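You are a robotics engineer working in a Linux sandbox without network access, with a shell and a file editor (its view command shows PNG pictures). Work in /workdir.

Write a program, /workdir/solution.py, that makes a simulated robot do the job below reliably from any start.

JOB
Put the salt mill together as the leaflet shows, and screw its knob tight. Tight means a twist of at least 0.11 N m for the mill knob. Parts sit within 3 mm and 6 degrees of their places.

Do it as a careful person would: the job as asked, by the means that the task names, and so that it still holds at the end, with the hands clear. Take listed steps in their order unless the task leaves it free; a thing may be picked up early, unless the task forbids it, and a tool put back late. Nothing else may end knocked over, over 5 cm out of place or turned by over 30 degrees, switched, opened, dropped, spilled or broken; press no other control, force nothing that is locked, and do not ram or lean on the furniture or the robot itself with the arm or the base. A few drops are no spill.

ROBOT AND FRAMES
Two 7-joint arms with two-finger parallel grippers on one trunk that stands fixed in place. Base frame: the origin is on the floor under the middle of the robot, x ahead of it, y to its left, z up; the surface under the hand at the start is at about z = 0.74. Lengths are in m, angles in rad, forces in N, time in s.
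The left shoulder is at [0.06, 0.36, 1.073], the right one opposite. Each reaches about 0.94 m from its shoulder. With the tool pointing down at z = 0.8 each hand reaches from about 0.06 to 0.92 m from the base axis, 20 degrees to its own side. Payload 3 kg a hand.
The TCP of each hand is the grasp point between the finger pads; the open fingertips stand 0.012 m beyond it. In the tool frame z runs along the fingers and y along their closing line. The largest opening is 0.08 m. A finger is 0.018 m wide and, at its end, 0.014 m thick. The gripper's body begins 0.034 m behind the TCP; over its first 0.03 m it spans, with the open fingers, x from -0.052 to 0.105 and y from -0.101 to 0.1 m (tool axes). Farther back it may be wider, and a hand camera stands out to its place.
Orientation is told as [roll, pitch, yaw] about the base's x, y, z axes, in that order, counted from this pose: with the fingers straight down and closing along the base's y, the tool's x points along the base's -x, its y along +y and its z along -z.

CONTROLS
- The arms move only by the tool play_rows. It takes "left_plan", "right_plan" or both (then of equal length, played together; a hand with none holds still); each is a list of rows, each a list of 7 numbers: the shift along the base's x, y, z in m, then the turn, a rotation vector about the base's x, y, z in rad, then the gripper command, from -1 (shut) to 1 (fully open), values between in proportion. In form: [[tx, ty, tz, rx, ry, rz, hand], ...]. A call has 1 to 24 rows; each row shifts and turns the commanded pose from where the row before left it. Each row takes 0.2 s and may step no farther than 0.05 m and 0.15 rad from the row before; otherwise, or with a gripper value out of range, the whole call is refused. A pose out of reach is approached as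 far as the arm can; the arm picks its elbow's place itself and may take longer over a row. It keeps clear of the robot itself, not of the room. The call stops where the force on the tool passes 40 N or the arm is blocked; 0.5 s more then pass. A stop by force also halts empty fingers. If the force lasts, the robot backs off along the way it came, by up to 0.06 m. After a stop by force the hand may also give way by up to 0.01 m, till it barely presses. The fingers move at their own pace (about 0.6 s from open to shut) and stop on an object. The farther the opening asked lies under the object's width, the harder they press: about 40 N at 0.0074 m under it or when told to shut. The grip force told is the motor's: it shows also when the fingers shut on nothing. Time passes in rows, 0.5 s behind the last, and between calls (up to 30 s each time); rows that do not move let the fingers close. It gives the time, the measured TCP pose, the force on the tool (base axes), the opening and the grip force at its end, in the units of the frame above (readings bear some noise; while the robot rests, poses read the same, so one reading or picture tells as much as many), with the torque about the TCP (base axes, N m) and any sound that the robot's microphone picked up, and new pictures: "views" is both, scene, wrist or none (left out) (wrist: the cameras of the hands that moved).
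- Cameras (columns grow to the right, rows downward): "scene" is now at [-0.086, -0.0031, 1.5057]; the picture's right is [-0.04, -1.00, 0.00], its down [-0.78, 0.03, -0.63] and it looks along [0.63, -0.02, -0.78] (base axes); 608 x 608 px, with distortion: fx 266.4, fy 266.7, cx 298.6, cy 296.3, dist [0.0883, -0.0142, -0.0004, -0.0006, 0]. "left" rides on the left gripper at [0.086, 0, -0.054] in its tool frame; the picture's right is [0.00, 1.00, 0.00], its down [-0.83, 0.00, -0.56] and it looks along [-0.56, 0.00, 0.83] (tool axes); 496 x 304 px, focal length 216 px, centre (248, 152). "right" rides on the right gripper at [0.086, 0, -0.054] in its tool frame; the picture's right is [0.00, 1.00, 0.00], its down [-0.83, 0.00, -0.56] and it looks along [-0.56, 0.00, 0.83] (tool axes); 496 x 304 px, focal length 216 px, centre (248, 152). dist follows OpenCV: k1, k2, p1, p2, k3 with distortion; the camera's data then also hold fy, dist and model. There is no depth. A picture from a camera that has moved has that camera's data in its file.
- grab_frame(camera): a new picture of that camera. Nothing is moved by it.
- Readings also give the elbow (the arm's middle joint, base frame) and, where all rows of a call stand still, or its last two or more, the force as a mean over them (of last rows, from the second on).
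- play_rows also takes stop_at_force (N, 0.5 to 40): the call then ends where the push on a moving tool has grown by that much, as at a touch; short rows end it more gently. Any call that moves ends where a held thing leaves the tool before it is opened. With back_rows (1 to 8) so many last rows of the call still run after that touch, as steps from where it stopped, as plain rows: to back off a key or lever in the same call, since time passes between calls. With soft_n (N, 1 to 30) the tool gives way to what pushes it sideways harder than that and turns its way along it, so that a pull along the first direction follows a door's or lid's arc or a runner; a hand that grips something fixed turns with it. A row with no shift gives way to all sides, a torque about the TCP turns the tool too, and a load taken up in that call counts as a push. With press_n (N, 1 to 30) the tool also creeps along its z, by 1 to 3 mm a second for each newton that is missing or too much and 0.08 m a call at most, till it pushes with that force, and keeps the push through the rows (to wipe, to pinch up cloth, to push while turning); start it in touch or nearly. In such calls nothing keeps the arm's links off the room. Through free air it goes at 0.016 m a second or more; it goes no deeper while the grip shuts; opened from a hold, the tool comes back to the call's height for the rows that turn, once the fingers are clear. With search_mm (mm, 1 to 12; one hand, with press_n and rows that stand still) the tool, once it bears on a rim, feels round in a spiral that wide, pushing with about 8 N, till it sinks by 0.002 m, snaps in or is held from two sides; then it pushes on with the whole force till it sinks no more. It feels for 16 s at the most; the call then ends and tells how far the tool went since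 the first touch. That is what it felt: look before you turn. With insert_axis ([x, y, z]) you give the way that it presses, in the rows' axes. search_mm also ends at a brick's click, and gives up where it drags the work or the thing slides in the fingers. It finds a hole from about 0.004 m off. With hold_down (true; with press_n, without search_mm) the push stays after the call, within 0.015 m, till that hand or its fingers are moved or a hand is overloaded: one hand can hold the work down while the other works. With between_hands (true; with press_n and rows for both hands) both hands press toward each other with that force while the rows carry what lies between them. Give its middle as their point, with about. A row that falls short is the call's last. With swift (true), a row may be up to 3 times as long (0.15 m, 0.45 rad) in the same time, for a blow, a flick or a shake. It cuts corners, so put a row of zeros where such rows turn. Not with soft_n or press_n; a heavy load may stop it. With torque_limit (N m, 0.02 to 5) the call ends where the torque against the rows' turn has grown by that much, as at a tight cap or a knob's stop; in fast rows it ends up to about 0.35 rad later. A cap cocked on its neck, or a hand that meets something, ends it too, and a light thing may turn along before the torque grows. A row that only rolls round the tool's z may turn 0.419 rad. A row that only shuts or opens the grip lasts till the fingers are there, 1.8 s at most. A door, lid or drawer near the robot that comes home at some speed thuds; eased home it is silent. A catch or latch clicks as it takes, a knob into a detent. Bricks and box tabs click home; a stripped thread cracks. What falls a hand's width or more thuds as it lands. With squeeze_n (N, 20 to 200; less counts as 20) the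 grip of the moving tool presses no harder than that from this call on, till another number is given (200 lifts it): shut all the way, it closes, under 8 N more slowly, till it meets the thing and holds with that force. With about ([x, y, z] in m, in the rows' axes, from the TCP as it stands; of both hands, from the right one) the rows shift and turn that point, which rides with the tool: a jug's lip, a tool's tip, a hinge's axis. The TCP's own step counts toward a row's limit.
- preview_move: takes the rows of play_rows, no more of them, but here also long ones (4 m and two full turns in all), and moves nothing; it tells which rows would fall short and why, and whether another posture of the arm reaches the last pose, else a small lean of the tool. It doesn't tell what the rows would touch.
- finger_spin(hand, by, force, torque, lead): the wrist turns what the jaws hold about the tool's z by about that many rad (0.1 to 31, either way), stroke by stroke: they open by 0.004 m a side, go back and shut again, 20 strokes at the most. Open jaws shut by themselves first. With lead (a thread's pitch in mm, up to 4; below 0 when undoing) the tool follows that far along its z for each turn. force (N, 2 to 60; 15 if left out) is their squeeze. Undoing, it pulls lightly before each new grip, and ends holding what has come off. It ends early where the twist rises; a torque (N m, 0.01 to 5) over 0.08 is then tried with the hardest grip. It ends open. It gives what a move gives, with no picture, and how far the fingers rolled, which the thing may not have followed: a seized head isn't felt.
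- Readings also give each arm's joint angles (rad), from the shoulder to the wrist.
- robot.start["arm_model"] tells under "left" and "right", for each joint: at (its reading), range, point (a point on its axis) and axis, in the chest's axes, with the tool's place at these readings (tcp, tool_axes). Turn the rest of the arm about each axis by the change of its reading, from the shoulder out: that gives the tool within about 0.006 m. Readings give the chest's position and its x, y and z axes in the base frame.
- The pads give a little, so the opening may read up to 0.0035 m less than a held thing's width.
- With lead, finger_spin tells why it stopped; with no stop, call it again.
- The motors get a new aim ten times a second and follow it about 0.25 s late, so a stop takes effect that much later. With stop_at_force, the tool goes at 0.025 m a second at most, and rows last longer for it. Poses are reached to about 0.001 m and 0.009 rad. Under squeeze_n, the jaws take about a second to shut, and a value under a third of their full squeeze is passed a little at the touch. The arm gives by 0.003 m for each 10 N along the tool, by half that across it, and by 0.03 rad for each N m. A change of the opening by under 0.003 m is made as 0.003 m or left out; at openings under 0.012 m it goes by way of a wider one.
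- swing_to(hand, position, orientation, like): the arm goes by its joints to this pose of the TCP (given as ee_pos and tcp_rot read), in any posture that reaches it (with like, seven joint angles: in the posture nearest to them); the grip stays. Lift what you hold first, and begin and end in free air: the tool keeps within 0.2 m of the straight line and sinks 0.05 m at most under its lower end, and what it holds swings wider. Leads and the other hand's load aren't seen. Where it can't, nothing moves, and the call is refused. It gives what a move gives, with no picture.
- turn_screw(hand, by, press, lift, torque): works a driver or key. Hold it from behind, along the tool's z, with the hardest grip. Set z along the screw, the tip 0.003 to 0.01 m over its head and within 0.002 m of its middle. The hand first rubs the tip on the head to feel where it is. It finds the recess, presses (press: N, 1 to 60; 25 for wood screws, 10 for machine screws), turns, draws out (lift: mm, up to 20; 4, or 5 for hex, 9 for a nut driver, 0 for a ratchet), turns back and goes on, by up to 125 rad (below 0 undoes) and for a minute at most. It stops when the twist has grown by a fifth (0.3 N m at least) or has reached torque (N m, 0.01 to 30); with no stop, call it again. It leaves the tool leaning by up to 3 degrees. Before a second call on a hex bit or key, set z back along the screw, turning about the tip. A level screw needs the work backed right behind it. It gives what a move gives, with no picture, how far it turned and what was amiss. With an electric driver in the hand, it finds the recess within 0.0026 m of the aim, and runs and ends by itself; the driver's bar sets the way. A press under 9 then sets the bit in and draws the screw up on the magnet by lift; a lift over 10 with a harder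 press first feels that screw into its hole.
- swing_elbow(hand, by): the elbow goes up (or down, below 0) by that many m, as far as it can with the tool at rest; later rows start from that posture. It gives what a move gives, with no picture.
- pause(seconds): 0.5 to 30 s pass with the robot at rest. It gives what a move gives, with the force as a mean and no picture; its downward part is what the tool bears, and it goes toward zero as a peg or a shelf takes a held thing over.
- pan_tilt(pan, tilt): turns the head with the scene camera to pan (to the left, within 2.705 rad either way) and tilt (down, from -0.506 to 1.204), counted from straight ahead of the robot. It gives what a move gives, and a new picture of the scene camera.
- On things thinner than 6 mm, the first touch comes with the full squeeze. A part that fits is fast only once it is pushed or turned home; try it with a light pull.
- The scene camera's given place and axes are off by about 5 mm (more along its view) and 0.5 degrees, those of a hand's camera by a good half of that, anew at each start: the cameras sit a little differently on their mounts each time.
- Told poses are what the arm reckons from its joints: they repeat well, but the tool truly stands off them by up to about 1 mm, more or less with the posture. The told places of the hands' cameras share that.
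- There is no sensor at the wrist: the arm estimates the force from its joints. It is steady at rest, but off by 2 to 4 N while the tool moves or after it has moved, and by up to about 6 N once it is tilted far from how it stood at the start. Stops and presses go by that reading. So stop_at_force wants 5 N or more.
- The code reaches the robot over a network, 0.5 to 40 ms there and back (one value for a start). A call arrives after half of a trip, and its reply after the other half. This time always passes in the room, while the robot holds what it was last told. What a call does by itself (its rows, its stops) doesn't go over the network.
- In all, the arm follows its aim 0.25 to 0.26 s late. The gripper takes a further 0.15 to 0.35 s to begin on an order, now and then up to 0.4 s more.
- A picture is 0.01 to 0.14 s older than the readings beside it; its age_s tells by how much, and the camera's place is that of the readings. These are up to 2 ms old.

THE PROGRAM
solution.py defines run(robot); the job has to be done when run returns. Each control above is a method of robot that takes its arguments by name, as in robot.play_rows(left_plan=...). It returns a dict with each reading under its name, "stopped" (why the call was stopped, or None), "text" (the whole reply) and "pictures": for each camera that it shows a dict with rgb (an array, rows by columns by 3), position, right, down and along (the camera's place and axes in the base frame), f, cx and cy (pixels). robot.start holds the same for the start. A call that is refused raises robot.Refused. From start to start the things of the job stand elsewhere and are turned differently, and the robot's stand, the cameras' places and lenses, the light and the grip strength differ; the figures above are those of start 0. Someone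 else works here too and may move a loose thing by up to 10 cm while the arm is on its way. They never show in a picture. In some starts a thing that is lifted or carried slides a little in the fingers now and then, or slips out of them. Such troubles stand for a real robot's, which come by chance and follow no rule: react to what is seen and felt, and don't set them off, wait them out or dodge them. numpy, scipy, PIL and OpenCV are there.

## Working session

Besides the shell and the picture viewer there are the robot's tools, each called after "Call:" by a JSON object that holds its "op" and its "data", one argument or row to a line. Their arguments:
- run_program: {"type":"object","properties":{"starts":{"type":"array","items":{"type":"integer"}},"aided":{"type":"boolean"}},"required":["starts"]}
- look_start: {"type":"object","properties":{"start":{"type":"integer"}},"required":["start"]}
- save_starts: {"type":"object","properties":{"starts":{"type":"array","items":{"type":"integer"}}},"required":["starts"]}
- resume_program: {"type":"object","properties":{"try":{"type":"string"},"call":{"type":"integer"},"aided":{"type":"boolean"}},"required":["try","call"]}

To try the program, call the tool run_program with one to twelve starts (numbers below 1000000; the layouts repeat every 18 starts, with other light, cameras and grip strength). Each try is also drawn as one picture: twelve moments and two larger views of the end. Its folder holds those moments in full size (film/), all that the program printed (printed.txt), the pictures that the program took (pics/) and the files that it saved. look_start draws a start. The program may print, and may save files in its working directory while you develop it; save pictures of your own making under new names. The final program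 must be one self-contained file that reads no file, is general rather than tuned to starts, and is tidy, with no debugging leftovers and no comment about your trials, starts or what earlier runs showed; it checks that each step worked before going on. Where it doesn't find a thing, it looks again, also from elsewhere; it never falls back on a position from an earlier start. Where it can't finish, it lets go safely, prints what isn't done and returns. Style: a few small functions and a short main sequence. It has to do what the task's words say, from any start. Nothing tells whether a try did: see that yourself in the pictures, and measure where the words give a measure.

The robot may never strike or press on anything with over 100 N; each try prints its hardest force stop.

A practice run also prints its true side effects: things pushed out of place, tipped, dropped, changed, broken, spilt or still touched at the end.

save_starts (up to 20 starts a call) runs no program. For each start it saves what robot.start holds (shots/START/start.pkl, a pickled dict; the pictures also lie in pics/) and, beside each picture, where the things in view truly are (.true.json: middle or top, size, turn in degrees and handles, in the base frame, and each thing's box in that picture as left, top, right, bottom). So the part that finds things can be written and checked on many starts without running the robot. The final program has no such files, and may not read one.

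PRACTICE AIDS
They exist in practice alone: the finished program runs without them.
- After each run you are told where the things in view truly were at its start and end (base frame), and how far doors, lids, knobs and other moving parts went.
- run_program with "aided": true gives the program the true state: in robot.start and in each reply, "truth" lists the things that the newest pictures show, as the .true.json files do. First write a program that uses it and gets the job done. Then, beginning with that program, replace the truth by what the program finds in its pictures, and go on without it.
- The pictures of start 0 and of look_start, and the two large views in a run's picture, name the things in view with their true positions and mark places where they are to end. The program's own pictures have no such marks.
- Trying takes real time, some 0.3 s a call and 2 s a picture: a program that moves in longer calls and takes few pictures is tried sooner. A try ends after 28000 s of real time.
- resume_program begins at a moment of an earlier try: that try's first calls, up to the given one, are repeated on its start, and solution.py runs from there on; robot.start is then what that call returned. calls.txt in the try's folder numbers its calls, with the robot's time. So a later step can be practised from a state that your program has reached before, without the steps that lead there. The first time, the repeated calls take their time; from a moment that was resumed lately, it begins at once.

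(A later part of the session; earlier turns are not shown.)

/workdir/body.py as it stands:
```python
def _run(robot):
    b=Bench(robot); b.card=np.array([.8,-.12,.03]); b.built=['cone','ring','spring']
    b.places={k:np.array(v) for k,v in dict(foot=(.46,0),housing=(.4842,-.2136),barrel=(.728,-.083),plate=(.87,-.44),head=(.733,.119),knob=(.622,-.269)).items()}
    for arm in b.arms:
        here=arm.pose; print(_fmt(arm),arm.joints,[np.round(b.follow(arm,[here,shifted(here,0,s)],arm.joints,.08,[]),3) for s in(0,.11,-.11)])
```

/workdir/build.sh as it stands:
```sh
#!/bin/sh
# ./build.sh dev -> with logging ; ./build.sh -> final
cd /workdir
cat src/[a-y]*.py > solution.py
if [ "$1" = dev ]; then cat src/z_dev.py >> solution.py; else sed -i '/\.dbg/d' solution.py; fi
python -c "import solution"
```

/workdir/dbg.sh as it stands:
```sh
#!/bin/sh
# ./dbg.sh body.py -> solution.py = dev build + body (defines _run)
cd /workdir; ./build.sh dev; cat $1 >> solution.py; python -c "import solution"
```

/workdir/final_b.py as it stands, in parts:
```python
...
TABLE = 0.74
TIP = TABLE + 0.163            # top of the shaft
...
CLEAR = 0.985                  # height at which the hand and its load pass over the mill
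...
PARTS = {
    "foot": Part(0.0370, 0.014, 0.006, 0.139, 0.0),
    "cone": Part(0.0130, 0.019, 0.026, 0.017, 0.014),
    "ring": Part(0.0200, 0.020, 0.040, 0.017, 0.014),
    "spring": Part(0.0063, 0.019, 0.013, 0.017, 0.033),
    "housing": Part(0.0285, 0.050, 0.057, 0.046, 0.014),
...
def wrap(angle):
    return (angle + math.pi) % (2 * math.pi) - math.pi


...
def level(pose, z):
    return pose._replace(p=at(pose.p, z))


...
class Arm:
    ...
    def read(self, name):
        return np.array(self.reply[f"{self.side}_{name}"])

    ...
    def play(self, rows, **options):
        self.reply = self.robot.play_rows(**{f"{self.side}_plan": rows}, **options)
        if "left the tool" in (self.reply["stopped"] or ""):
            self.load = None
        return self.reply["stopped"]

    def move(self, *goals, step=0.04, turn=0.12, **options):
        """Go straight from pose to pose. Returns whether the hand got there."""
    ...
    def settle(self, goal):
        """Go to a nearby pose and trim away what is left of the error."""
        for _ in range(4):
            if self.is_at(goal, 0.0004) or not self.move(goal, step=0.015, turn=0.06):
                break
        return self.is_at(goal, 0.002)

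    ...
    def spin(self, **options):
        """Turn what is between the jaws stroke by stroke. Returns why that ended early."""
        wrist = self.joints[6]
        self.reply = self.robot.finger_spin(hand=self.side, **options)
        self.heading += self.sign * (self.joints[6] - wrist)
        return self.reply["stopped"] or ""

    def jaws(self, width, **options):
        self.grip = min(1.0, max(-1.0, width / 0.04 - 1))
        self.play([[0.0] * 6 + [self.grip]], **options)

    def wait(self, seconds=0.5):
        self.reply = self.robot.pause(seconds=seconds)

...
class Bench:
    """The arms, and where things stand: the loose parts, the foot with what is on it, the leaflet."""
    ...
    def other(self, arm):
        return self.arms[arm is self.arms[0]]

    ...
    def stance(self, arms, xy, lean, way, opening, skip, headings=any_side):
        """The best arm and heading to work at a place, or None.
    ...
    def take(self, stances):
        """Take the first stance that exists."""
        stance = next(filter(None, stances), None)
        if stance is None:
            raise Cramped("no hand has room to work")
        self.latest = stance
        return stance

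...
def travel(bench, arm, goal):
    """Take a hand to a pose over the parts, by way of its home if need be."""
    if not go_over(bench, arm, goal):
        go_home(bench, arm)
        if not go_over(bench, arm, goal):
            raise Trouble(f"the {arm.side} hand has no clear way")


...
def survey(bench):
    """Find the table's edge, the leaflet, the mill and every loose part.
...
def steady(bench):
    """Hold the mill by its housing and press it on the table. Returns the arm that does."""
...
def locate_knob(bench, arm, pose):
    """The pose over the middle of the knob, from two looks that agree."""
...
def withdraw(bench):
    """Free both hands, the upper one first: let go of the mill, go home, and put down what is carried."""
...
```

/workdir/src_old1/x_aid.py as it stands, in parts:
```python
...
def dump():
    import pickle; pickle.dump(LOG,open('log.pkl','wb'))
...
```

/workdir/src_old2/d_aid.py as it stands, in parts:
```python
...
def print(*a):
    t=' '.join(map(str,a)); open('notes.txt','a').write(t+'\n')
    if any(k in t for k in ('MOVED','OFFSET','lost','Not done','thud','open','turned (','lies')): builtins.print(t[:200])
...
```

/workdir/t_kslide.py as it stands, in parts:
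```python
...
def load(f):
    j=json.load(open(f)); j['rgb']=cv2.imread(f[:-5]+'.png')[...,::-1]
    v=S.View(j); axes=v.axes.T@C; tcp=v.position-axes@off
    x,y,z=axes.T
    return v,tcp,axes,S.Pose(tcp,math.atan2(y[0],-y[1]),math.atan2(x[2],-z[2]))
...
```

```bash
cd /workdir && for r in 009 010 011 012 013 014; do for f in runs/${r}_*/printed.txt; do echo == $f; cut -c1-210 $f | sed 's/; the commanded pose is now the measured one//g' | tail -45; done; done
```

```text
== runs/009_start10/printed.txt
Pose(p=array([0.6125, 0.0332, 0.9103]), heading=2.5748166586640253, lean=0.016001567860410716) [ 0.681  0.579 -0.075  1.663  0.063  0.92   1.147] 0.0377 []
free [-1.7 -3.  -0.5] [ 0.49 -0.06 -0.28]
back [-1.1 -1.1  0.5] [ 0.15 -0.15 -0.11]
back [-1.2 -1.5  0. ] [ 0.16 -0.12 -0.21]
fwd [-0.9 -1.9  0.9] [ 0.16 -0.11 -0.27]
fwd [ 0.7 -2.8  0.9] [ 0.23  0.23 -0.12]
fwd [ 0.1 -2.4 -0.6] [ 0.29  0.32 -0.17]
shut 0.0247 37.3 [-0.2 -3.1 -0.5] [ 0.28  0.35 -0.18]
press [0.6122 0.0359 0.9054] [-3.3 -5.8 20. ] [ 0.12  0.2  -0.07] ['clock: 517.9']
176.9 [0.6127 0.0362 0.9052] [-2.1 -5.1 17.3] [0.28 0.04 0.08] [] None knob -148.0 [0.892, 0.911] foot -14.0 [0.611 0.037]
173.6 [0.6127 0.0363 0.905 ] [-2.5 -3.2 19.9] [ 0.04 -0.02  0.01] [] None knob -151.0 [0.892, 0.911] foot -14.0 [0.611 0.037]
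170.2 [0.6125 0.0364 0.9049] [-3.2 -4.3 20.8] [ 0.2  -0.15 -0.08] [] None knob -154.0 [0.892, 0.911] foot -14.0 [0.611 0.037]
166.8 [0.6127 0.0371 0.9048] [-4.4 -3.9 18.9] [0.   0.   0.08] [] None knob -157.0 [0.892, 0.911] foot -15.0 [0.611 0.037]
163.3 [0.6124 0.0371 0.9043] [-5.6 -5.2 20.6] [ 0.4  -0.06 -0.17] [] None knob -161.0 [0.892, 0.911] foot -16.0 [0.611 0.038]
159.6 [0.6121 0.0375 0.904 ] [-4.2 -5.  18.4] [0.26 0.17 0.05] [] None knob -164.0 [0.892, 0.911] foot -17.0 [0.611 0.038]
156.1 [0.6119 0.0378 0.9039] [-5.7 -2.  20.1] [0.03 0.04 0.03] [] None knob -168.0 [0.892, 0.911] foot -19.0 [0.611 0.039]
152.8 [0.6116 0.0389 0.904 ] [-5.3 -1.3 18.8] [ 0.18 -0.06 -0.09] [] None knob -171.0 [0.892, 0.91] foot -22.0 [0.611 0.04 ]
149.4 [0.6116 0.0388 0.904 ] [-2.8  0.4 19.1] [-0.21 -0.04  0.05] [] None knob -175.0 [0.892, 0.91] foot -22.0 [0.611 0.04 ]
146.2 [0.6118 0.0387 0.904 ] [-4.7  0.8 20.5] [-0.23 -0.27  0.09] [] None knob -178.0 [0.892, 0.91] foot -22.0 [0.611 0.04 ]
142.4 [0.6118 0.039  0.904 ] [-4.1  2.  19.4] [-0.13 -0.08  0.19] [] None knob 178.0 [0.892, 0.91] foot -23.0 [0.611 0.04 ]
139.3 [0.6123 0.039  0.9039] [-2.8  1.1 18.7] [ 0.03 -0.07  0.25] [] None knob 175.0 [0.892, 0.91] foot -24.0 [0.612 0.04 ]
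135.7 [0.6128 0.0386 0.9039] [ 0.2 -0.8 21.9] [0.35 0.29 0.06] [] None knob 171.0 [0.892, 0.91] foot -26.0 [0.612 0.04 ]
132.3 [0.6138 0.038  0.9036] [ 0.  -2.  21.6] [-0.03  0.28  0.11] [] None knob 168.0 [0.892, 0.91] foot -28.0 [0.613 0.039]
== runs/010_start10/printed.txt
[(np.float64(0.25), 2.0), (np.float64(0.52), 2.0), (np.float64(0.78), 2.0), (np.float64(4.44), 2.0), (np.float64(4.7), 2.0), (np.float64(4.97), 2.0), (np.float64(1.04), np.float64(1.92)), (np.float64(4.18), np.
[ 0.443  0.899 -0.403  1.894  1.796  1.665  0.442] Pose(p=array([0.6121, 0.1259, 0.7957]), heading=np.float64(4.703693913302726), lean=1.435008114975212)
hold 0.0557 [-0.8 -1.1  0.6]
[0.6106 0.0389 0.7948] [-4.6  1.8 14.6] ['clock: 523.8'] None
start 206.6 [0.6113 0.0366 0.9086] [-1.6 -2.3  1.1] [ 0.27 -0.17 -0.03] [-3.8, 1.4, 13.9] [] None knob -144.0 [0.892, 0.91] foot -13.0 [0.61  0.036] housing -12.0
0.15 185.1 [0.6112 0.0352 0.9087] [-1.1 -0.8  0.6] [ 0.1  -0.12 -0.12] [-3.4, 1.3, 13.8] ['fingers rolled: 0.209', 'strokes: 2', 'stopped: the twist at the wrist rose to the torque asked for'] the twist at the 
0.2 160.8 [0.6108 0.0351 0.9086] [-1.1 -1.3  0.7] [ 0.33  0.03 -0.25] [-3.9, 1.7, 15.1] ['fingers rolled: 0.192', 'strokes: 2', 'stopped: the twist at the wrist rose to the torque asked for'] the twist at the w
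0.3 107.0 [0.6107 0.0342 0.9086] [-1.4 -1.8  0. ] [ 0.12 -0.25 -0.23] [-3.4, 1.6, 15.5] ['fingers rolled: 2.007', 'strokes: 2'] None knob 176.0 [0.892, 0.91] foot -13.0 [0.611 0.036] housing -12.0
0.45 113.0 [0.6107 0.0345 0.91  ] [-0.3 -2.   0.1] [ 0.14 -0.07 -0.24] [-1.4, 1.5, 15.5] ['fingers rolled: 2.007', 'strokes: 2'] None knob 176.0 [0.892, 0.91] foot -13.0 [0.611 0.035] housing -12.0
0.7 118.8 [0.6108 0.0343 0.9098] [-0.2 -3.1  0.5] [ 0.41  0.01 -0.01] [-0.2, 1.5, 14.8] ['fingers rolled: 2.007', 'strokes: 2'] None knob 176.0 [0.892, 0.91] foot -13.0 [0.611 0.035] housing -12.0
== runs/011_start10/printed.txt
[(np.float64(0.25), 2.0), (np.float64(0.52), 2.0), (np.float64(0.78), 2.0), (np.float64(4.44), 2.0), (np.float64(4.7), 2.0), (np.float64(4.97), 2.0), (np.float64(1.04), np.float64(1.92)), (np.float64(4.18), np.
[ 0.443  0.899 -0.403  1.894  1.796  1.665  0.442] Pose(p=array([0.6121, 0.1259, 0.7957]), heading=np.float64(4.703693913302726), lean=1.435008114975212)
hold 0.0557 [-0.8 -1.1  0.6]
[0.6106 0.0389 0.7948] [-4.6  1.8 14.6] ['clock: 523.8'] None
back 218.0 tz -0.193 sd 0.007 left -0.004 [-0.2  -0.19 -0.19 -0.2  -0.19 -0.2  -0.19 -0.18] [] knob -144.0 0.892 foot -13.0
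fwd 212.4 tz -0.146 sd 0.015 left 0.006 [-0.17 -0.17 -0.14 -0.13 -0.13 -0.14 -0.15 -0.14] [] knob -144.0 0.892 foot -13.0
fwd 206.6 tz -0.138 sd 0.008 left 0.024 [-0.14 -0.13 -0.14 -0.14 -0.14 -0.15 -0.12 -0.14] [] knob -144.0 0.892 foot -13.0
shut 206.5 tz -0.164 sd 0.038 left 0.055 [-0.07 -0.15 -0.16 -0.2  -0.18 -0.19 -0.18 -0.18] [] knob -144.0 0.892 foot -13.0
0 201.2 tz -0.124 sd 0.029 left 0.100 [-0.1  -0.08 -0.13 -0.18 -0.12 -0.12 -0.11 -0.15] [] knob -143.0 0.892 foot -13.0
1 196.2 tz -0.174 sd 0.044 left 0.144 [-0.19 -0.21 -0.21 -0.2  -0.09 -0.11 -0.18 -0.2 ] [] knob -143.0 0.892 foot -13.0
2 191.1 tz -0.107 sd 0.047 left 0.069 [-0.06 -0.11 -0.02 -0.14 -0.16 -0.15 -0.14 -0.08] [] knob -147.0 0.892 foot -13.0
3 185.9 tz -0.250 sd 0.057 left -0.007 [-0.27 -0.16 -0.26 -0.24 -0.23 -0.27 -0.2  -0.37] [] knob -152.0 0.892 foot -13.0
4 180.7 tz -0.172 sd 0.050 left 0.019 [-0.11 -0.11 -0.14 -0.17 -0.16 -0.2  -0.24 -0.25] [] knob -157.0 0.892 foot -13.0
5 175.5 tz -0.224 sd 0.054 left -0.116 [-0.1  -0.29 -0.22 -0.25 -0.19 -0.26 -0.24 -0.24] [] knob -162.0 0.892 foot -13.0
6 170.7 tz -0.247 sd 0.067 left -0.120 [-0.26 -0.17 -0.36 -0.23 -0.17 -0.25 -0.2  -0.34] [] knob -166.0 0.892 foot -13.0
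7 165.5 tz -0.245 sd 0.049 left -0.010 [-0.19 -0.25 -0.17 -0.21 -0.3  -0.31 -0.24 -0.29] [] knob -171.0 0.892 foot -13.0
8 155.0 tz -0.041 sd 0.039 left -0.114 [ 0.03 -0.09 -0.01 -0.09 -0.03 -0.07 -0.02 -0.05] [] knob 178.0 0.892 foot -14.0
9 144.9 tz 0.079 sd 0.053 left -0.194 [ 0.16  0.05  0.12  0.11  0.03  0.09 -0.02  0.09] [] knob 169.0 0.892 foot -14.0
10 134.5 tz -0.048 sd 0.088 left -0.053 [ 0.1  -0.04  0.03  0.01 -0.07 -0.17 -0.17 -0.07] [] knob 159.0 0.892 foot -14.0
11 124.2 tz 0.042 sd 0.074 left -0.163 [ 0.16  0.1   0.06 -0.07  0.09  0.02 -0.06  0.04] [] knob 149.0 0.892 foot -14.0
12 114.0 tz 0.043 sd 0.084 left -0.209 [ 0.21  0.09  0.06  0.04  0.04  0.03 -0.1  -0.03] [] knob 139.0 0.892 foot -14.0
13 103.7 tz 0.001 sd 0.072 left -0.181 [ 0.13  0.07  0.04 -0.08 -0.04 -0.1  -0.01  0.  ] [] knob 139.0 0.892 foot -14.0
open 103.2 tz -0.245 sd 0.011 left -0.125 [-0.26 -0.23 -0.25 -0.26 -0.24 -0.25 -0.23 -0.24] [] knob 139.0 0.892 foot -14.0
== runs/012_start10/printed.txt
[(np.float64(0.25), 2.0), (np.float64(0.52), 2.0), (np.float64(0.78), 2.0), (np.float64(4.44), 2.0), (np.float64(4.7), 2.0), (np.float64(4.97), 2.0), (np.float64(1.04), np.float64(1.92)), (np.float64(4.18), np.
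[ 0.447  0.899 -0.407  1.894  1.798  1.663  0.442] Pose(p=array([0.6124, 0.1259, 0.7955]), heading=np.float64(4.701631675592156), lean=1.4310011038552723)
hold 0.0557 [ 1.9 -0.6 -1.1]
[0.6107 0.0376 0.7948] [-4.9  2.5 16.2] ['clock: 523.6'] None
shut hand 206.1 tz -0.26 w 0.0247 [] None knob 0.0 foot -13.0
 undone hand 246.4 tz -0.19 w 0.0247 [] None knob -40.0 foot -13.0
0.05 hand 240.1 tz -0.32 w 0.0246 ['stopped in row 4 (right hand): the torque grew by the amount asked'] stopped in row 4 (right hand): the torque grew by the amount 
 undone hand 246.4 tz -0.05 w 0.0246 [] None knob -41.0 foot -13.0
0.08 hand 240.1 tz -0.09 w 0.0246 ['stopped in row 4 (right hand): the torque grew by the amount asked'] stopped in row 4 (right hand): the torque grew by the amount 
 undone hand 246.7 tz -0.05 w 0.0246 [] None knob -41.0 foot -13.0
0.11 hand 236.2 tz -0.12 w 0.0246 ['stopped in row 6 (right hand): the torque grew by the amount asked'] stopped in row 6 (right hand): the torque grew by the amount 
 undone hand 246.5 tz -0.2 w 0.0246 [] None knob -41.0 foot -13.0
0.15 hand 231.4 tz -0.24 w 0.0246 ['stopped in row 8 (right hand): the torque grew by the amount asked'] stopped in row 8 (right hand): the torque grew by the amount 
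 undone hand 246.6 tz -0.22 w 0.0246 [] None knob -41.0 foot -13.0
0.2 hand 233.4 tz -0.11 w 0.0246 ['stopped in row 7 (right hand): the torque grew by the amount asked'] stopped in row 7 (right hand): the torque grew by the amount k
 undone hand 246.4 tz -0.05 w 0.0246 [] None knob -41.0 foot -13.0
0.25 hand 162.1 tz -0.1 w 0.0235 ['stopped in row 14 (right hand): the torque grew by the amount asked'] stopped in row 14 (right hand): the torque grew by the amoun 
 undone hand 246.9 tz -0.16 w 0.0234 [] None knob -54.0 foot -13.0
0.3 hand 175.2 tz -0.27 w 0.0234 ['stopped in row 8 (right hand): the torque grew by the amount asked'] stopped in row 8 (right hand): the torque grew by the amount k
 undone hand 246.8 tz -0.07 w 0.0234 [] None knob -54.0 foot -13.0
0.4 hand 144.4 tz -0.07 w 0.0235 ['stopped in row 22 (right hand): the torque grew by the amount asked'] stopped in row 22 (right hand): the torque grew by the amoun 
== runs/013_start2/printed.txt
Pose(p=array([0.5998, 0.0694, 1.0997]), heading=4.707476608984215, lean=0.5920009261232776) [0.333 0.08  0.038 1.984 0.682 0.965 1.571]
Traceback (most recent call last):
  File "solution.py", line 353, in run
    try: run2(robot)
         ~~~~^^^^^^^
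  File "solution.py", line 363, in run2
    snap(a,'survey'); print(a.pose,a.read('joint angles'))
    ~~~~^^^^^^^^^^^^
  File "solution.py", line 284, in snap
    o=arm.robot.grab_frame(camera=arm.side); note(o)
                                             ~~~~^^^
  File "solution.py", line 282, in note
    for x in o.get('truth') or []: TRUTH[NAMES[x['name']]]=x
                                         ~~~~~^^^^^^^^^^^
KeyError: 'pourer block'
== runs/013_start9/printed.txt
Pose(p=array([0.6004, 0.0702, 1.1005]), heading=4.710827473503389, lean=0.5860057595945957) [0.194 0.082 0.18  1.981 0.661 0.962 1.587]
Pose(p=array([ 0.5999, -0.2289,  1.1007]), heading=1.5742617401158556, lean=0.5900020803684315) [-0.133 -0.016  0.204  2.07   0.66   1.141  1.339]
cone left head 1.05->1.12 q [ 0.5   0.68 -0.1   1.86 -1.06  0.86 -0.84] mine [ 0.43  0.68 -0.02  1.86 -1.11  0.89 -0.81]
  before cone [0.67, 0.201, 0.749] yaw -147.0 tilt 0 z [0.74, 0.759]
  held 0.0251 [0.6702 0.2001 0.7569] cone [0.671, 0.2, 0.75] yaw -148.0 tilt 0 z [0.74, 0.759]
  over [ 0. -0.] cone [0.418, 0.052, 0.916] yaw -116.0 tilt 0 z [0.906, 0.926] foot [0.418, 0.052, 0.821] yaw 39.0 tilt 0 z [0.74, 0.903]
  down [0.4183 0.0521 0.8132] [-1.8  1.8  0.7] None cone [0.419, 0.052, 0.806] yaw -116.0 tilt 0 z [0.796, 0.816] ['clock: 53.2']
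   ['clock: 54.4']
  done cone [0.418, 0.051, 0.763] yaw -147.0 tilt 0 z [0.754, 0.773] foot [0.418, 0.052, 0.821] yaw 39.0 tilt 0 z [0.74, 0.903]
Pose(p=array([0.4181, 0.0519, 0.7865]), heading=np.float64(1.3848176929630842), lean=1.1810015817268305) [-2.4  2.4  1.6] cone [0.418, 0.051, 0.763] yaw -147.0 tilt 0 z [0.754, 0.773]
seated 0.0122
cone [0.418, 0.051, 0.763] yaw -147.0 tilt 0 z [0.754, 0.773] foot [0.418, 0.052, 0.821] yaw 39.0 tilt 0 z [0.74, 0.903]
shaft 0.0057
weight [-0.4  0.  -4.2]
foot [0.419, 0.052, 0.901] yaw 39.0 tilt 0 z [0.82, 0.983]
foot [0.4, -0.05, 0.832] yaw 78.0 tilt 0 z [0.75, 0.914]
foot [0.4, -0.051, 0.821] yaw 79.0 tilt 0 z [0.74, 0.903]
== runs/014_start12/printed.txt
Pose(p=array([0.6006, 0.0703, 1.0997]), heading=4.713669048356548, lean=0.5950113726645029) [0.304 0.084 0.065 1.983 0.684 0.965 1.573]
Pose(p=array([ 0.5999, -0.2319,  1.1001]), heading=1.5674633676173424, lean=0.600000932040045) [-0.447 -0.019  0.508  2.075  0.679  1.14   1.323]
cone right head 2.19->2.14 q [-0.36  0.75  0.32  1.76  0.39  1.22  0.64] mine [-0.1   0.72  0.02  1.74  0.58  1.3   0.53]
  before cone [0.616, -0.306, 0.749] yaw -134.0 tilt 0 z [0.74, 0.759]
  held 0.0254 [ 0.617  -0.3056  0.757 ] cone [0.617, -0.306, 0.75] yaw -134.0 tilt 0 z [0.74, 0.759]
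  over [-0.  0.] cone [0.486, -0.226, 0.917] yaw -128.0 tilt 0 z [0.907, 0.926] foot [0.487, -0.225, 0.821] yaw -163.0 tilt 0 z [0.74, 0.903]
  down [ 0.4869 -0.2255  0.8133] [ 0.2 -0.1  1.7] None cone [0.487, -0.226, 0.806] yaw -128.0 tilt 0 z [0.797, 0.816] ['clock: 53.3']
   ['clock: 54.3']
  done cone [0.487, -0.225, 0.763] yaw -170.0 tilt 0 z [0.754, 0.773] foot [0.487, -0.225, 0.821] yaw -163.0 tilt 0 z [0.74, 0.903]
Pose(p=array([ 0.4866, -0.2259,  0.7863]), heading=np.float64(2.402240650696022), lean=1.1890140032860406) [-0.1  0.5 -1.1] cone [0.487, -0.225, 0.763] yaw -170.0 tilt 0 z [0.754, 0.773]
seated 0.0122
cone [0.487, -0.225, 0.763] yaw -170.0 tilt 0 z [0.754, 0.773] foot [0.487, -0.225, 0.821] yaw -163.0 tilt 0 z [0.74, 0.903]
== runs/014_start2/printed.txt
Pose(p=array([0.5998, 0.0694, 1.0997]), heading=4.707476608984215, lean=0.5920009261232776) [0.333 0.08  0.038 1.984 0.682 0.965 1.571]
Pose(p=array([ 0.5998, -0.2313,  1.0995]), heading=1.569841317510078, lean=0.5970037194080958) [-0.124 -0.014  0.188  2.073  0.668  1.14   1.332]
cone right head 4.96->4.99 q [ 0.47  0.82  0.27  1.61 -0.92  1.34 -0.6 ] mine [ 0.68  0.79  0.01  1.63 -0.75  1.24 -0.68]
  before cone [0.598, -0.061, 0.749] yaw 8.0 tilt 0 z [0.74, 0.759]
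  held 0.0251 [ 0.5982 -0.061   0.757 ] cone [0.598, -0.061, 0.75] yaw 8.0 tilt 0 z [0.74, 0.759]
  over [0. 0.] cone [0.662, -0.186, 0.916] yaw 14.0 tilt 0 z [0.907, 0.926] foot [0.662, -0.186, 0.821] yaw -41.0 tilt 0 z [0.74, 0.903]
  down [ 0.6615 -0.1862  0.8132] [ 0.6 -1.2  1.3] None cone [0.662, -0.186, 0.806] yaw 14.0 tilt 1 z [0.796, 0.815] ['clock: 49.7']
   ['clock: 50.8']
  done cone [0.662, -0.186, 0.763] yaw 46.0 tilt 0 z [0.754, 0.773] foot [0.662, -0.186, 0.821] yaw -41.0 tilt 0 z [0.74, 0.903]
Pose(p=array([ 0.6621, -0.1867,  0.7853]), heading=np.float64(5.252217801500852), lean=1.1880625397310847) [ 0.5 -0.8  1.9] cone [0.662, -0.186, 0.763] yaw 46.0 tilt 0 z [0.754, 0.773]
seated 0.0121
cone [0.662, -0.186, 0.763] yaw 46.0 tilt 0 z [0.754, 0.773] foot [0.662, -0.186, 0.821] yaw -41.0 tilt 0 z [0.74, 0.903]
== runs/014_start3/printed.txt
Pose(p=array([0.6009, 0.0692, 1.1001]), heading=4.706471635055692, lean=0.5950009283699312) [0.267 0.084 0.103 1.979 0.681 0.965 1.569]
Pose(p=array([ 0.6012, -0.23  ,  1.0997]), heading=1.5762990910123675, lean=0.5930333687483298) [-0.127 -0.005  0.194  2.061  0.66   1.15   1.337]
cone left head 4.35->4.24 q [ 0.26  0.62 -0.09  1.96  1.    1.05  0.64] mine [0.17 0.61 0.01 1.96 0.95 1.02 0.67]
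  before cone [0.593, 0.157, 0.749] yaw 98.0 tilt 0 z [0.74, 0.759]
  held 0.0251 [0.5927 0.1569 0.7569] cone [0.593, 0.157, 0.75] yaw 98.0 tilt 0 z [0.74, 0.759]
  over [-0. -0.] cone [0.617, -0.143, 0.916] yaw 82.0 tilt 0 z [0.907, 0.926] foot [0.617, -0.142, 0.821] yaw 7.0 tilt 0 z [0.74, 0.903]
  down [ 0.6168 -0.1421  0.8131] [-1.8 -2.4  2.5] None cone [0.617, -0.142, 0.806] yaw 82.0 tilt 0 z [0.796, 0.815] ['clock: 53.0']
   ['clock: 54.1']
  done cone [0.617, -0.142, 0.763] yaw 104.0 tilt 0 z [0.754, 0.773] foot [0.617, -0.142, 0.821] yaw 7.0 tilt 0 z [0.74, 0.903]
Pose(p=array([ 0.6177, -0.1421,  0.7854]), heading=np.float64(1.1650966609579627), lean=1.1890084711274287) [ 0.5 -1.6 -0.1] cone [0.617, -0.142, 0.763] yaw 104.0 tilt 0 z [0.754, 0.773]
seated 0.012
cone [0.617, -0.142, 0.763] yaw 104.0 tilt 0 z [0.754, 0.773] foot [0.617, -0.142, 0.821] yaw 7.0 tilt 0 z [0.74, 0.903]
== runs/014_start6/printed.txt
Pose(p=array([0.6002, 0.0694, 1.0998]), heading=4.709469979319355, lean=0.5960009291113927) [0.358 0.082 0.01  1.983 0.689 0.967 1.566]
Pose(p=array([ 0.6005, -0.2302,  1.0994]), heading=1.5687169824738887, lean=0.5970009298491379) [-0.066 -0.014  0.133  2.073  0.67   1.134  1.333]
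Traceback (most recent call last):
  File "solution.py", line 354, in run
    try: run2(robot)
         ~~~~^^^^^^^
  File "solution.py", line 368, in run2
    L=TRUTH['card']; an=math.radians(L['yaw']+90); b.card=(*(txy('card')-0.0965*flat(an)[:2]),an)
      ~~~~~^^^^^^^^
KeyError: 'card'
== runs/014_start7/printed.txt
Pose(p=array([0.6002, 0.07  , 1.1007]), heading=4.706936056026368, lean=0.5880332319548245) [0.33  0.086 0.037 1.974 0.677 0.979 1.578]
Pose(p=array([ 0.6   , -0.2302,  1.1002]), heading=1.57125675113583, lean=0.5880020769234836) [-0.051 -0.016  0.12   2.072  0.658  1.138  1.34 ]
Traceback (most recent call last):
  File "solution.py", line 354, in run
    try: run2(robot)
         ~~~~^^^^^^^
  File "solution.py", line 368, in run2
    L=TRUTH['card']; an=math.radians(L['yaw']+90); b.card=(*(txy('card')-0.0965*flat(an)[:2]),an)
      ~~~~~^^^^^^^^
KeyError: 'card'
== runs/014_start8/printed.txt
Pose(p=array([0.5999, 0.0684, 1.1011]), heading=4.712823309086502, lean=0.5870057644369064) [0.333 0.082 0.04  1.979 0.675 0.967 1.583]
Pose(p=array([ 0.6005, -0.2288,  1.1004]), heading=1.570592653589793, lean=0.5899999999999999) [-0.253 -0.016  0.325  2.072  0.663  1.136  1.337]
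cone right head 5.20->5.33 q [ 0.39  0.92  0.37  1.46 -1.14  1.3  -0.78] mine [ 0.65  0.88  0.01  1.48 -0.88  1.14 -0.86]
  before cone [0.662, -0.039, 0.749] yaw -16.0 tilt 0 z [0.74, 0.759]
  held 0.0257 [ 0.6625 -0.039   0.7565] cone [0.663, -0.039, 0.75] yaw -16.0 tilt 0 z [0.74, 0.759]
  over [2.5e-03 1.0e-04] cone [0.55, -0.178, 0.917] yaw 27.0 tilt 0 z [0.907, 0.927] foot [0.551, -0.178, 0.821] yaw -143.0 tilt 0 z [0.74, 0.903]
  down [ 0.5485 -0.1789  0.8135] [1.1 2.6 2. ] None cone [0.551, -0.179, 0.806] yaw 27.0 tilt 1 z [0.796, 0.816] ['clock: 58.2']
   ['clock: 59.2']
  done cone [0.551, -0.178, 0.763] yaw 39.0 tilt 0 z [0.754, 0.773] foot [0.551, -0.178, 0.821] yaw -143.0 tilt 0 z [0.74, 0.903]
Pose(p=array([ 0.5514, -0.1773,  0.7859]), heading=np.float64(0.21793455946818763), lean=1.1860140908008323) [ 2.5 -1.6 -0.2] cone [0.551, -0.178, 0.763] yaw 39.0 tilt 0 z [0.754, 0.773]
seated 0.0119
cone [0.551, -0.178, 0.763] yaw 39.0 tilt 0 z [0.754, 0.773] foot [0.551, -0.178, 0.821] yaw -143.0 tilt 0 z [0.74, 0.903]
```

```bash
cd /workdir && tail -5 runs/010_start10/printed.txt | sed 's/.*\(fingers rolled\)/\1/' ; cat > body_curve.py <<'E'
def _run(robot):
    b=Bench(robot); b.built=list(PARTS)[1:]
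    for a in b.arms: a.heading=a.home.heading
    survey(b)
    h=steady(b); a=b.other(h)
    _,pose=b.take([b.stance([a],b.places['foot'],0.0,[(0,CLEAR,0),(0,TIP,-1.0),(0,TIP,1.0)],0.05,['foot'])])
    travel(b,a,pose); a.jaws(.05); over=locate_knob(b,a,pose); a.move(over)
    g=level(over,TABLE+.152+.016); a.move(g,step=.01); a.settle(g)
    rec=[]
    def yaw():
        o=robot.r.grab_frame(camera=a.side); o2=robot.r.grab_frame(camera=h.side)
        t={NAMES.get(x['name']):x['yaw'] for x in o['truth']+o2['truth']}
        return t.get('knob',math.nan),t.get('foot',math.nan)
    def steps(tag,n,d,look):
        for k in range(n):
            a.play([[0,0,0,0,0,d,a.grip]]); t=[]
            for _ in range(3):
                a.wait(2); t.append(float(a.read('ft_torque')[2]))
            rec.append((tag,k,math.degrees(wrap(a.pose.heading-g.heading)),np.mean(t),*(yaw() if look and k%2 else (math.nan,)*2)))
    rec.append(('start',0,0,0,*yaw()))
    steps('free+',24,.04,0); steps('free-',24,-.04,0); a.settle(g)
    a.jaws(0,squeeze_n=40)
    rec.append(('shut',0,0,0,*yaw()))
    steps('undo1',24,.04,1); steps('do1',24,-.04,1); steps('undo2',24,.04,1); steps('do2',40,-.04,1)
    a.jaws(.05); steps('free+',16,.04,0); steps('free-',16,-.04,0)
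    pickle.dump(rec,open('curve.pkl','wb'))
    withdraw(b)
E
./dbg.sh body_curve.py
```

```text
fingers rolled: 0.209', 'strokes: 2', 'stopped: the twist at the wrist rose to the torque asked for'] the twist at the wrist rose to the torque asked for knob -152.0 [0.892, 0.91] foot -13.0 [0.61  0.036] housing -12.0
fingers rolled: 0.192', 'strokes: 2', 'stopped: the twist at the wrist rose to the torque asked for'] the twist at the wrist rose to the torque asked for knob -177.0 [0.892, 0.91] foot -13.0 [0.61  0.036] housing -12.0
fingers rolled: 2.007', 'strokes: 2'] None knob 176.0 [0.892, 0.91] foot -13.0 [0.611 0.036] housing -12.0
fingers rolled: 2.007', 'strokes: 2'] None knob 176.0 [0.892, 0.91] foot -13.0 [0.611 0.035] housing -12.0
fingers rolled: 2.007', 'strokes: 2'] None knob 176.0 [0.892, 0.91] foot -13.0 [0.611 0.035] housing -12.0
```

Call:
{"op": "resume_program", "data": {
  "try": "054_start147",
  "call": 785,
  "aided": true
}}

```text
start 147: the program ran to its end; ended at 2952 s after 938 calls; force stops 0; side effects: none; picture: runs/059_start147/film.png
truly, at the start (base frame, m): mill foot middle [0.617, -0.142, 0.821], turned 7.0 degrees; grinding cone middle [0.594, 0.156, 0.749], turned 98.0 degrees; grinding ring middle [0.695, -0.056, 0.75], turned -69.0 degrees; mill spring middle [0.749, -0.149, 0.749], turned -148.0 degrees; mill housing middle [0.442, -0.038, 0.765], turned -135.0 degrees; clear barrel middle [0.618, 0.07, 0.77], turned 111.0 degrees; barrel plate middle [0.676, -0.388, 0.747], turned -57.0 degrees; mill head middle [0.578, 0.311, 0.753], turned -31.0 degrees; mill knob middle [0.563, -0.037, 0.749], turned 42.0 degrees
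truly, at the end (base frame, m): mill foot middle [0.442, 0.117, 0.821], turned 12.0 degrees; grinding cone middle [0.441, 0.117, 0.763], turned 101.0 degrees; grinding ring middle [0.442, 0.116, 0.764], turned -49.0 degrees; mill spring middle [0.442, 0.116, 0.782], turned -114.0 degrees; mill housing middle [0.443, 0.117, 0.779], turned -15.0 degrees; clear barrel middle [0.443, 0.117, 0.827], turned -117.0 degrees; barrel plate middle [0.442, 0.117, 0.858], turned -38.0 degrees; mill head middle [0.442, 0.116, 0.879], turned -18.0 degrees; mill knob middle [0.442, 0.117, 0.901], turned 4.0 degrees
end 7 pictures {'cone': (0.754, 0), 'barrel': (0.797, 180), 'spring': (0.773, 0)}
```

Call:
{"op": "resume_program", "data": {
  "try": "054_start140",
  "call": 666,
  "aided": true
}}

```text
start 140: the program ran to its end; ended at 2775 s after 938 calls; force stops 0; side effects: none; picture: runs/060_start140/film.png
truly, at the start (base frame, m): mill foot middle [0.544, 0.117, 0.821], turned 177.0 degrees; grinding cone middle [0.716, -0.152, 0.749], turned 130.0 degrees; grinding ring middle [0.709, -0.438, 0.75], turned -85.0 degrees; mill spring middle [0.624, -0.096, 0.749], turned 41.0 degrees; mill housing middle [0.718, -0.289, 0.765], turned 176.0 degrees; clear barrel middle [0.603, -0.223, 0.77], turned 8.0 degrees; barrel plate middle [0.688, -0.075, 0.747], turned 60.0 degrees; mill head middle [0.709, 0.177, 0.753], turned -17.0 degrees; mill knob middle [0.508, -0.281, 0.749], turned -126.0 degrees
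truly, at the end (base frame, m): mill foot middle [0.547, 0.116, 0.821], turned -178.0 degrees; grinding cone middle [0.547, 0.115, 0.763], turned -179.0 degrees; grinding ring middle [0.547, 0.116, 0.764], turned -66.0 degrees; mill spring middle [0.548, 0.116, 0.782], turned 55.0 degrees; mill housing middle [0.548, 0.116, 0.779], turned -177.0 degrees; clear barrel middle [0.548, 0.116, 0.827], turned 8.0 degrees; barrel plate middle [0.547, 0.116, 0.858], turned -47.0 degrees; mill head middle [0.547, 0.116, 0.879], turned -13.0 degrees; mill knob middle [0.547, 0.116, 0.901], turned -23.0 degrees; pourer block middle [0.555, 0.78, 0.751], turned -90.0 degrees
end 7 pictures {'cone': (0.754, 0), 'spring': (0.773, 0)}
```

```bash
cd /workdir && cp final_b.py solution.py; cat > t_curve.py <<'E'
import pickle,glob,numpy as np,sys
for f in sorted(glob.glob('runs/*/curve.pkl'))[-2:]:
    r=pickle.load(open(f,'rb')); print(f,r[0]); y0=r[0][4]-r[0][5]
    for tag in ('free+','free-'): v=[x[3] for x in r if x[0]==tag]; print(tag,np.mean(v).round(3),np.std(v).round(3))
    for tag in ('undo1','do1','undo2','do2'):
        v=[x for x in r if x[0]==tag]; base=np.mean([x[3] for x in r if x[0]==('free+' if tag[0]=='u' else 'free-')])
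        print(tag,' '.join(f"({b[2]:.0f}|{(b[4]-b[5]-y0+180)%360-180:.0f}|{(a[3]+b[3])/2-base:.2f})" for a,b in zip(v[::2],v[1::2])))
E
python3 t_curve.py
```

```text
runs/059_start147/curve.pkl ('start', 0, 0, 0, 11.0, 3.0)
free+ -0.11 0.057
free- -0.145 0.039
undo1 (4|6|-0.13) (9|11|-0.19) (13|16|-0.17) (18|21|-0.17) (23|27|-0.14) (27|32|-0.18) (32|37|-0.17) (36|42|-0.09) (41|47|-0.05) (46|52|-0.12) (50|57|-0.08) (55|61|-0.04)
do1 (51|56|-0.05) (46|51|0.10) (41|45|0.05) (37|39|-0.01) (32|35|0.06) (27|29|0.12) (23|25|0.11) (18|20|0.01) (14|15|0.08) (9|10|0.02) (5|6|0.14) (0|2|0.06)
undo2 (4|3|-0.11) (9|8|-0.13) (14|12|-0.08) (18|16|-0.14) (23|20|-0.10) (27|25|-0.19) (32|30|-0.14) (36|34|-0.16) (41|39|-0.24) (45|44|-0.06) (50|48|-0.16) (55|53|-0.11)
do2 (50|49|-0.10) (46|44|-0.14) (41|39|-0.13) (36|35|-0.09) (32|31|-0.07) (28|26|-0.01) (23|23|0.08) (18|18|0.03) (14|14|0.07) (9|9|0.12) (5|5|0.01) (0|0|0.00) (-5|-3|0.10) (-9|-7|0.20) (-14|-12|0.21) (-18|-14|0.14) (-23|-15|0.20) (-27|-16|0.17) (-32|-16|0.14) (-36|-16|0.12)
runs/060_start140/curve.pkl ('start', 0, 0, 0, -3.0, -179.0)
free+ -0.091 0.073
free- -0.158 0.061
undo1 (4|6|-0.09) (9|12|-0.10) (13|17|-0.03) (18|23|-0.05) (22|29|-0.08) (27|37|-0.05) (32|43|0.00) (36|48|-0.10) (41|53|0.00) (46|57|0.03) (50|62|-0.02) (55|67|-0.06)
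do1 (50|62|0.04) (46|58|-0.00) (41|53|-0.01) (36|49|0.04) (32|44|0.13) (27|40|0.18) (23|35|0.11) (18|31|0.09) (14|27|0.12) (9|22|0.03) (5|18|-0.01) (0|14|0.17)
undo2 (4|17|0.03) (9|22|-0.03) (13|26|-0.06) (18|31|-0.13) (22|35|-0.10) (27|40|-0.09) (32|45|-0.15) (36|49|-0.17) (41|54|-0.20) (45|58|-0.16) (50|63|-0.10) (55|67|-0.03)
do2 (50|63|0.01) (46|59|-0.01) (41|54|0.06) (37|49|0.07) (32|45|0.09) (27|40|0.01) (23|36|0.09) (18|31|0.13) (14|27|0.02) (9|22|0.08) (4|18|0.17) (-0|13|0.18) (-5|9|0.14) (-9|4|0.10) (-14|0|0.10) (-18|-3|0.15) (-23|-8|0.13) (-28|-12|0.17) (-32|-16|0.17) (-36|-21|0.21)
```

```bash
cd /workdir && cmp solution.py final_b.py && cat > body_curve2.py <<'E'
def _run(robot):
    b=Bench(robot); b.built=list(PARTS)[1:]
    for a in b.arms: a.heading=a.home.heading
    survey(b)
    h=steady(b); a=b.other(h)
    _,pose=b.take([b.stance([a],b.places['foot'],0.0,[(0,CLEAR,0),(0,TIP,-1.0),(0,TIP,1.0)],0.05,['foot'])])
    travel(b,a,pose); a.jaws(.05); over=locate_knob(b,a,pose); a.move(over)
    g=level(over,TABLE+.152+.016); a.move(g,step=.01); a.settle(g)
    rec=[]
    def yaw():
        o=robot.r.grab_frame(camera=a.side); o2=robot.r.grab_frame(camera=h.side)
        t={NAMES.get(x['name']):x['yaw'] for x in o['truth']+o2['truth']}
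        return t.get('knob',math.nan)-t.get('foot',math.nan)
    y0=yaw(); rel=lambda:(yaw()-y0+120)%360-120
    def stroke(d,shut):
        a.jaws(.04); s=g._replace(heading=g.heading-4*d); a.move(s); a.settle(s)
        if shut: a.jaws(0,squeeze_n=200)
        t=[]
        for k in range(8):
            a.play([[0,0,0,0,0,d,a.grip]]); t.append((float(a.read('ft_torque')[2]),float(a.reply[h.side+'_ft_torque'][2])))
        return np.array(t),float(a.read('gripper_force'))
    for d,n in((.05,7),(-.05,11)):
        for k in range(n):
            f,_=stroke(d,0); t,gf=stroke(d,1); r=rel()
            print('undo' if d>0 else 'do','to',r,'grip',gf,'free',f[2:,0].mean().round(2),'net',(t-f)[2:].mean(0).round(2),(t-f)[:,0].round(2))
    for k in range(7): stroke(.05,1)
    a.jaws(.04); a.move(g); a.settle(g); print('loose',rel())
    for tq in (.03,.05,.08,.09,.11,.13,.15,.2,.25,.3):
        s=a.spin(by=3,force=15,torque=tq,lead=1); print('spin',tq,'->',rel(),s[:70],[l for l in a.reply['text'].split('\n') if 'rolled' in l or 'strokes' in l or 'crack' in l])
    a.jaws(.05); withdraw(b)
E
./dbg.sh body_curve2.py
```

```text
(no output)
```

Call:
{"op": "resume_program", "data": {
  "try": "054_start147",
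  "call": 785,
  "aided": true
}}

```text
start 147: the program ran to its end; ended at 1941 s after 698 calls; force stops 0; side effects: none; picture: runs/061_start147/film.png
truly, at the start (base frame, m): mill foot middle [0.617, -0.142, 0.821], turned 7.0 degrees; grinding cone middle [0.594, 0.156, 0.749], turned 98.0 degrees; grinding ring middle [0.695, -0.056, 0.75], turned -69.0 degrees; mill spring middle [0.749, -0.149, 0.749], turned -148.0 degrees; mill housing middle [0.442, -0.038, 0.765], turned -135.0 degrees; clear barrel middle [0.618, 0.07, 0.77], turned 111.0 degrees; barrel plate middle [0.676, -0.388, 0.747], turned -57.0 degrees; mill head middle [0.578, 0.311, 0.753], turned -31.0 degrees; mill knob middle [0.563, -0.037, 0.749], turned 42.0 degrees
truly, at the end (base frame, m): mill foot middle [0.442, 0.117, 0.821], turned 11.0 degrees; grinding cone middle [0.442, 0.116, 0.763], turned 101.0 degrees; grinding ring middle [0.441, 0.116, 0.764], turned -50.0 degrees; mill spring middle [0.442, 0.116, 0.782], turned -114.0 degrees; mill housing middle [0.442, 0.117, 0.779], turned -14.0 degrees; clear barrel middle [0.443, 0.117, 0.827], turned -117.0 degrees; barrel plate middle [0.442, 0.117, 0.858], turned -37.0 degrees; mill head middle [0.442, 0.117, 0.879], turned -17.0 degrees; mill knob middle [0.442, 0.117, 0.901], turned 12.0 degrees
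-0.04  0.   -0.11  0.01 -0.11]
undo to 20.0 grip 22.5 free -0.08 net [-0.06 -0.02] [-0.07 -0.07 -0.09 -0.02 -0.09 -0.07 -0.01 -0.1 ]
undo to 20.0 grip 21.8 free -0.18 net [ 0.17 -0.12] [-0.02 -0.03  0.01  0.2   0.4   0.28  0.17 -0.04]
do to -1.0 grip 21.7 free -0.09 net [ 0.16 -0.19] [0.28 0.25 0.21 0.06 0.08 0.15 0.13 0.3 ]
do to -3.0 grip 22.0 free -0.13 net [-0.04  0.02] [ 0.1   0.06 -0.04 -0.11 -0.17 -0.15  0.07  0.15]
do to -3.0 grip 21.7 free -0.17 net [0.05 0.11] [ 0.02 -0.03  0.    0.02  0.07 -0.03  0.06  0.2 ]
do to -3.0 grip 22.0 free -0.25 net [ 0.16 -0.12] [-0.01  0.13  0.21  0.11  0.13 -0.03  0.18  0.38]
do to -3.0 grip 22.0 free -0.15 net [ 0.07 -0.08] [-0.02  0.06  0.07  0.07  0.03 -0.12  0.05  0.3 ]
do to -3.0 grip 22.3 free -0.19 net [ 0.07 -0.12] [ 0.11  0.16  0.25  0.13  0.14 -0.1  -0.06  0.07]
do to -3.0 grip 22.5 free -0.19 net [0.09 0.05] [ 0.01 -0.04 -0.09  0.01  0.02  0.01  0.17  0.41]
do to -4.0 grip 22.1 free -0.1 net [ 0.04 -0.12] [ 0.18  0.05 -0.01  0.03  0.05 -0.15 -0.02  0.33]
do to -4.0 grip 21.8 free -0.19 net [ 0.02 -0.05] [ 0.18  0.13  0.22 -0.01 -0.03 -0.02 -0.11  0.09]
do to -4.0 grip 21.4 free -0.21 net [ 0.08 -0.18] [-0.06  0.01  0.03  0.02  0.01  0.01  0.08  0.32]
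do to -4.0 grip 21.6 free -0.15 net [ 0.02 -0.14] [ 0.07  0.07 -0.02 -0.02 -0.05 -0.08  0.08  0.22]
loose 16.0
spin 0.03 -> 15.0 the twist at the wrist rose to the torque asked for ['fingers rolled: 0.017', 'strokes: 2']
spin 0.05 -> 12.0 the twist at the wrist rose to the torque asked for ['fingers rolled: 0.0', 'strokes: 2']
spin 0.08 -> 6.0 the twist at the wrist rose to the torque asked for ['fingers rolled: 0.0', 'strokes: 2']
spin 0.09 -> 3.0 the twist at the wrist rose to the torque asked for ['fingers rolled: 0.0', 'strokes: 2']
spin 0.11 -> 3.0 the twist at the wrist rose to the torque asked for ['fingers rolled: 0.0', 'strokes: 2']
spin 0.13 -> 1.0 the twist at the wrist rose to the torque asked for ['fingers rolled: 0.017', 'strokes: 2']
spin 0.15 -> 0.0 the twist at the wrist rose to the torque asked for ['fingers rolled: 0.017', 'strokes: 2']
spin 0.2 -> -4.0 the twist at the wrist rose to the torque asked for ['fingers rolled: 0.017', 'strokes: 2']
spin 0.25 -> -7.0 the twist at the wrist rose to the torque asked for ['fingers rolled: 0.035', 'strokes: 2']
spin 0.3 -> -8.0 the twist at the wrist rose to the torque asked for ['fingers rolled: 0.035', 'strokes: 2']
end 7 pictures {'cone': (0.754, 0), 'spring': (0.773, 0), 'barrel': (0.797, 180)}
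```

Call:
{"op": "resume_program", "data": {
  "try": "054_start140",
  "call": 666,
  "aided": true
}}

```text
start 140: the program ran to its end; ended at 1806 s after 726 calls; force stops 0; side effects: none; picture: runs/062_start140/film.png
truly, at the start (base frame, m): mill foot middle [0.544, 0.117, 0.821], turned 177.0 degrees; grinding cone middle [0.716, -0.152, 0.749], turned 130.0 degrees; grinding ring middle [0.709, -0.438, 0.75], turned -85.0 degrees; mill spring middle [0.624, -0.096, 0.749], turned 41.0 degrees; mill housing middle [0.718, -0.289, 0.765], turned 176.0 degrees; clear barrel middle [0.603, -0.223, 0.77], turned 8.0 degrees; barrel plate middle [0.688, -0.075, 0.747], turned 60.0 degrees; mill head middle [0.709, 0.177, 0.753], turned -17.0 degrees; mill knob middle [0.508, -0.281, 0.749], turned -126.0 degrees
truly, at the end (base frame, m): mill foot middle [0.548, 0.115, 0.821], turned -178.0 degrees; grinding cone middle [0.548, 0.114, 0.763], turned -178.0 degrees; grinding ring middle [0.548, 0.115, 0.764], turned -66.0 degrees; mill spring middle [0.549, 0.115, 0.782], turned 56.0 degrees; mill housing middle [0.549, 0.115, 0.779], turned -177.0 degrees; clear barrel middle [0.549, 0.116, 0.827], turned 9.0 degrees; barrel plate middle [0.549, 0.116, 0.858], turned -47.0 degrees; mill head middle [0.548, 0.115, 0.879], turned -13.0 degrees; mill knob middle [0.548, 0.115, 0.901], turned -4.0 degrees; pourer block middle [0.555, 0.78, 0.751], turned -90.0 degrees
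 0.05  0.02  0.04  0.1   0.1   0.11  0.05 -0.01]
undo to 136.0 grip 35.6 free -0.12 net [-0.02  0.03] [ 0.12  0.05  0.01 -0.09 -0.14 -0.13  0.11  0.09]
undo to 159.0 grip 36.6 free -0.12 net [ 0.   -0.03] [ 0.23  0.03 -0.02 -0.06 -0.05  0.11  0.01  0.01]
do to 136.0 grip 36.0 free -0.08 net [-0.   -0.05] [-0.19  0.04 -0.04 -0.07  0.06  0.02  0.03 -0.02]
do to 112.0 grip 35.9 free -0.18 net [ 0.07 -0.01] [ 0.08  0.04  0.19  0.1   0.12  0.14 -0.03 -0.11]
do to 90.0 grip 36.0 free -0.2 net [0.05 0.06] [-0.04 -0.06  0.03  0.    0.11  0.06  0.11 -0.03]
do to 69.0 grip 36.5 free -0.07 net [-0.02  0.03] [ 0.13  0.03  0.08 -0.05 -0.01 -0.05 -0.06 -0.03]
do to 46.0 grip 36.4 free -0.19 net [ 0.06 -0.1 ] [ 0.03 -0.04 -0.17  0.16  0.09  0.02  0.14  0.13]
do to 25.0 grip 36.0 free -0.17 net [0.13 0.05] [0.09 0.18 0.07 0.09 0.07 0.09 0.24 0.24]
do to 3.0 grip 35.6 free -0.13 net [ 0.06 -0.34] [ 0.15  0.09  0.12  0.03  0.04  0.1  -0.06  0.11]
do to 1.0 grip 36.0 free -0.12 net [0.01 0.19] [ 0.04  0.25 -0.02 -0.11 -0.11 -0.06  0.19  0.16]
do to 1.0 grip 35.6 free -0.14 net [-0.1  -0.16] [ 0.01  0.09 -0.05  0.01 -0.15 -0.25 -0.21  0.06]
do to 1.0 grip 36.4 free -0.08 net [-0.02  0.16] [ 0.11  0.14  0.12  0.08 -0.05 -0.12 -0.14  0.  ]
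do to 1.0 grip 36.0 free -0.14 net [0.02 0.02] [ 0.16  0.18  0.22  0.    0.03 -0.09 -0.14  0.11]
loose 159.0
spin 0.03 -> 68.0 the twist at the wrist rose to the torque asked for ['fingers rolled: 1.431', 'strokes: 3']
spin 0.05 -> 32.0 the twist at the wrist rose to the torque asked for ['fingers rolled: 0.332', 'strokes: 2']
spin 0.08 -> 30.0 the twist at the wrist rose to the torque asked for ['fingers rolled: 0.017', 'strokes: 2']
spin 0.09 -> 29.0 the twist at the wrist rose to the torque asked for ['fingers rolled: 0.0', 'strokes: 2']
spin 0.11 -> 28.0 the twist at the wrist rose to the torque asked for ['fingers rolled: 0.017', 'strokes: 2']
spin 0.13 -> 21.0 the twist at the wrist rose to the torque asked for ['fingers rolled: 0.035', 'strokes: 2']
spin 0.15 -> 18.0 the twist at the wrist rose to the torque asked for ['fingers rolled: 0.035', 'strokes: 2']
spin 0.2 -> 13.0 the twist at the wrist rose to the torque asked for ['fingers rolled: 0.035', 'strokes: 2']
spin 0.25 -> 3.0 the twist at the wrist rose to the torque asked for ['fingers rolled: 0.035', 'strokes: 2']
spin 0.3 -> -3.0 the twist at the wrist rose to the torque asked for ['fingers rolled: 0.035', 'strokes: 2']
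end 7 pictures {'cone': (0.754, 0), 'spring': (0.773, 0)}
```

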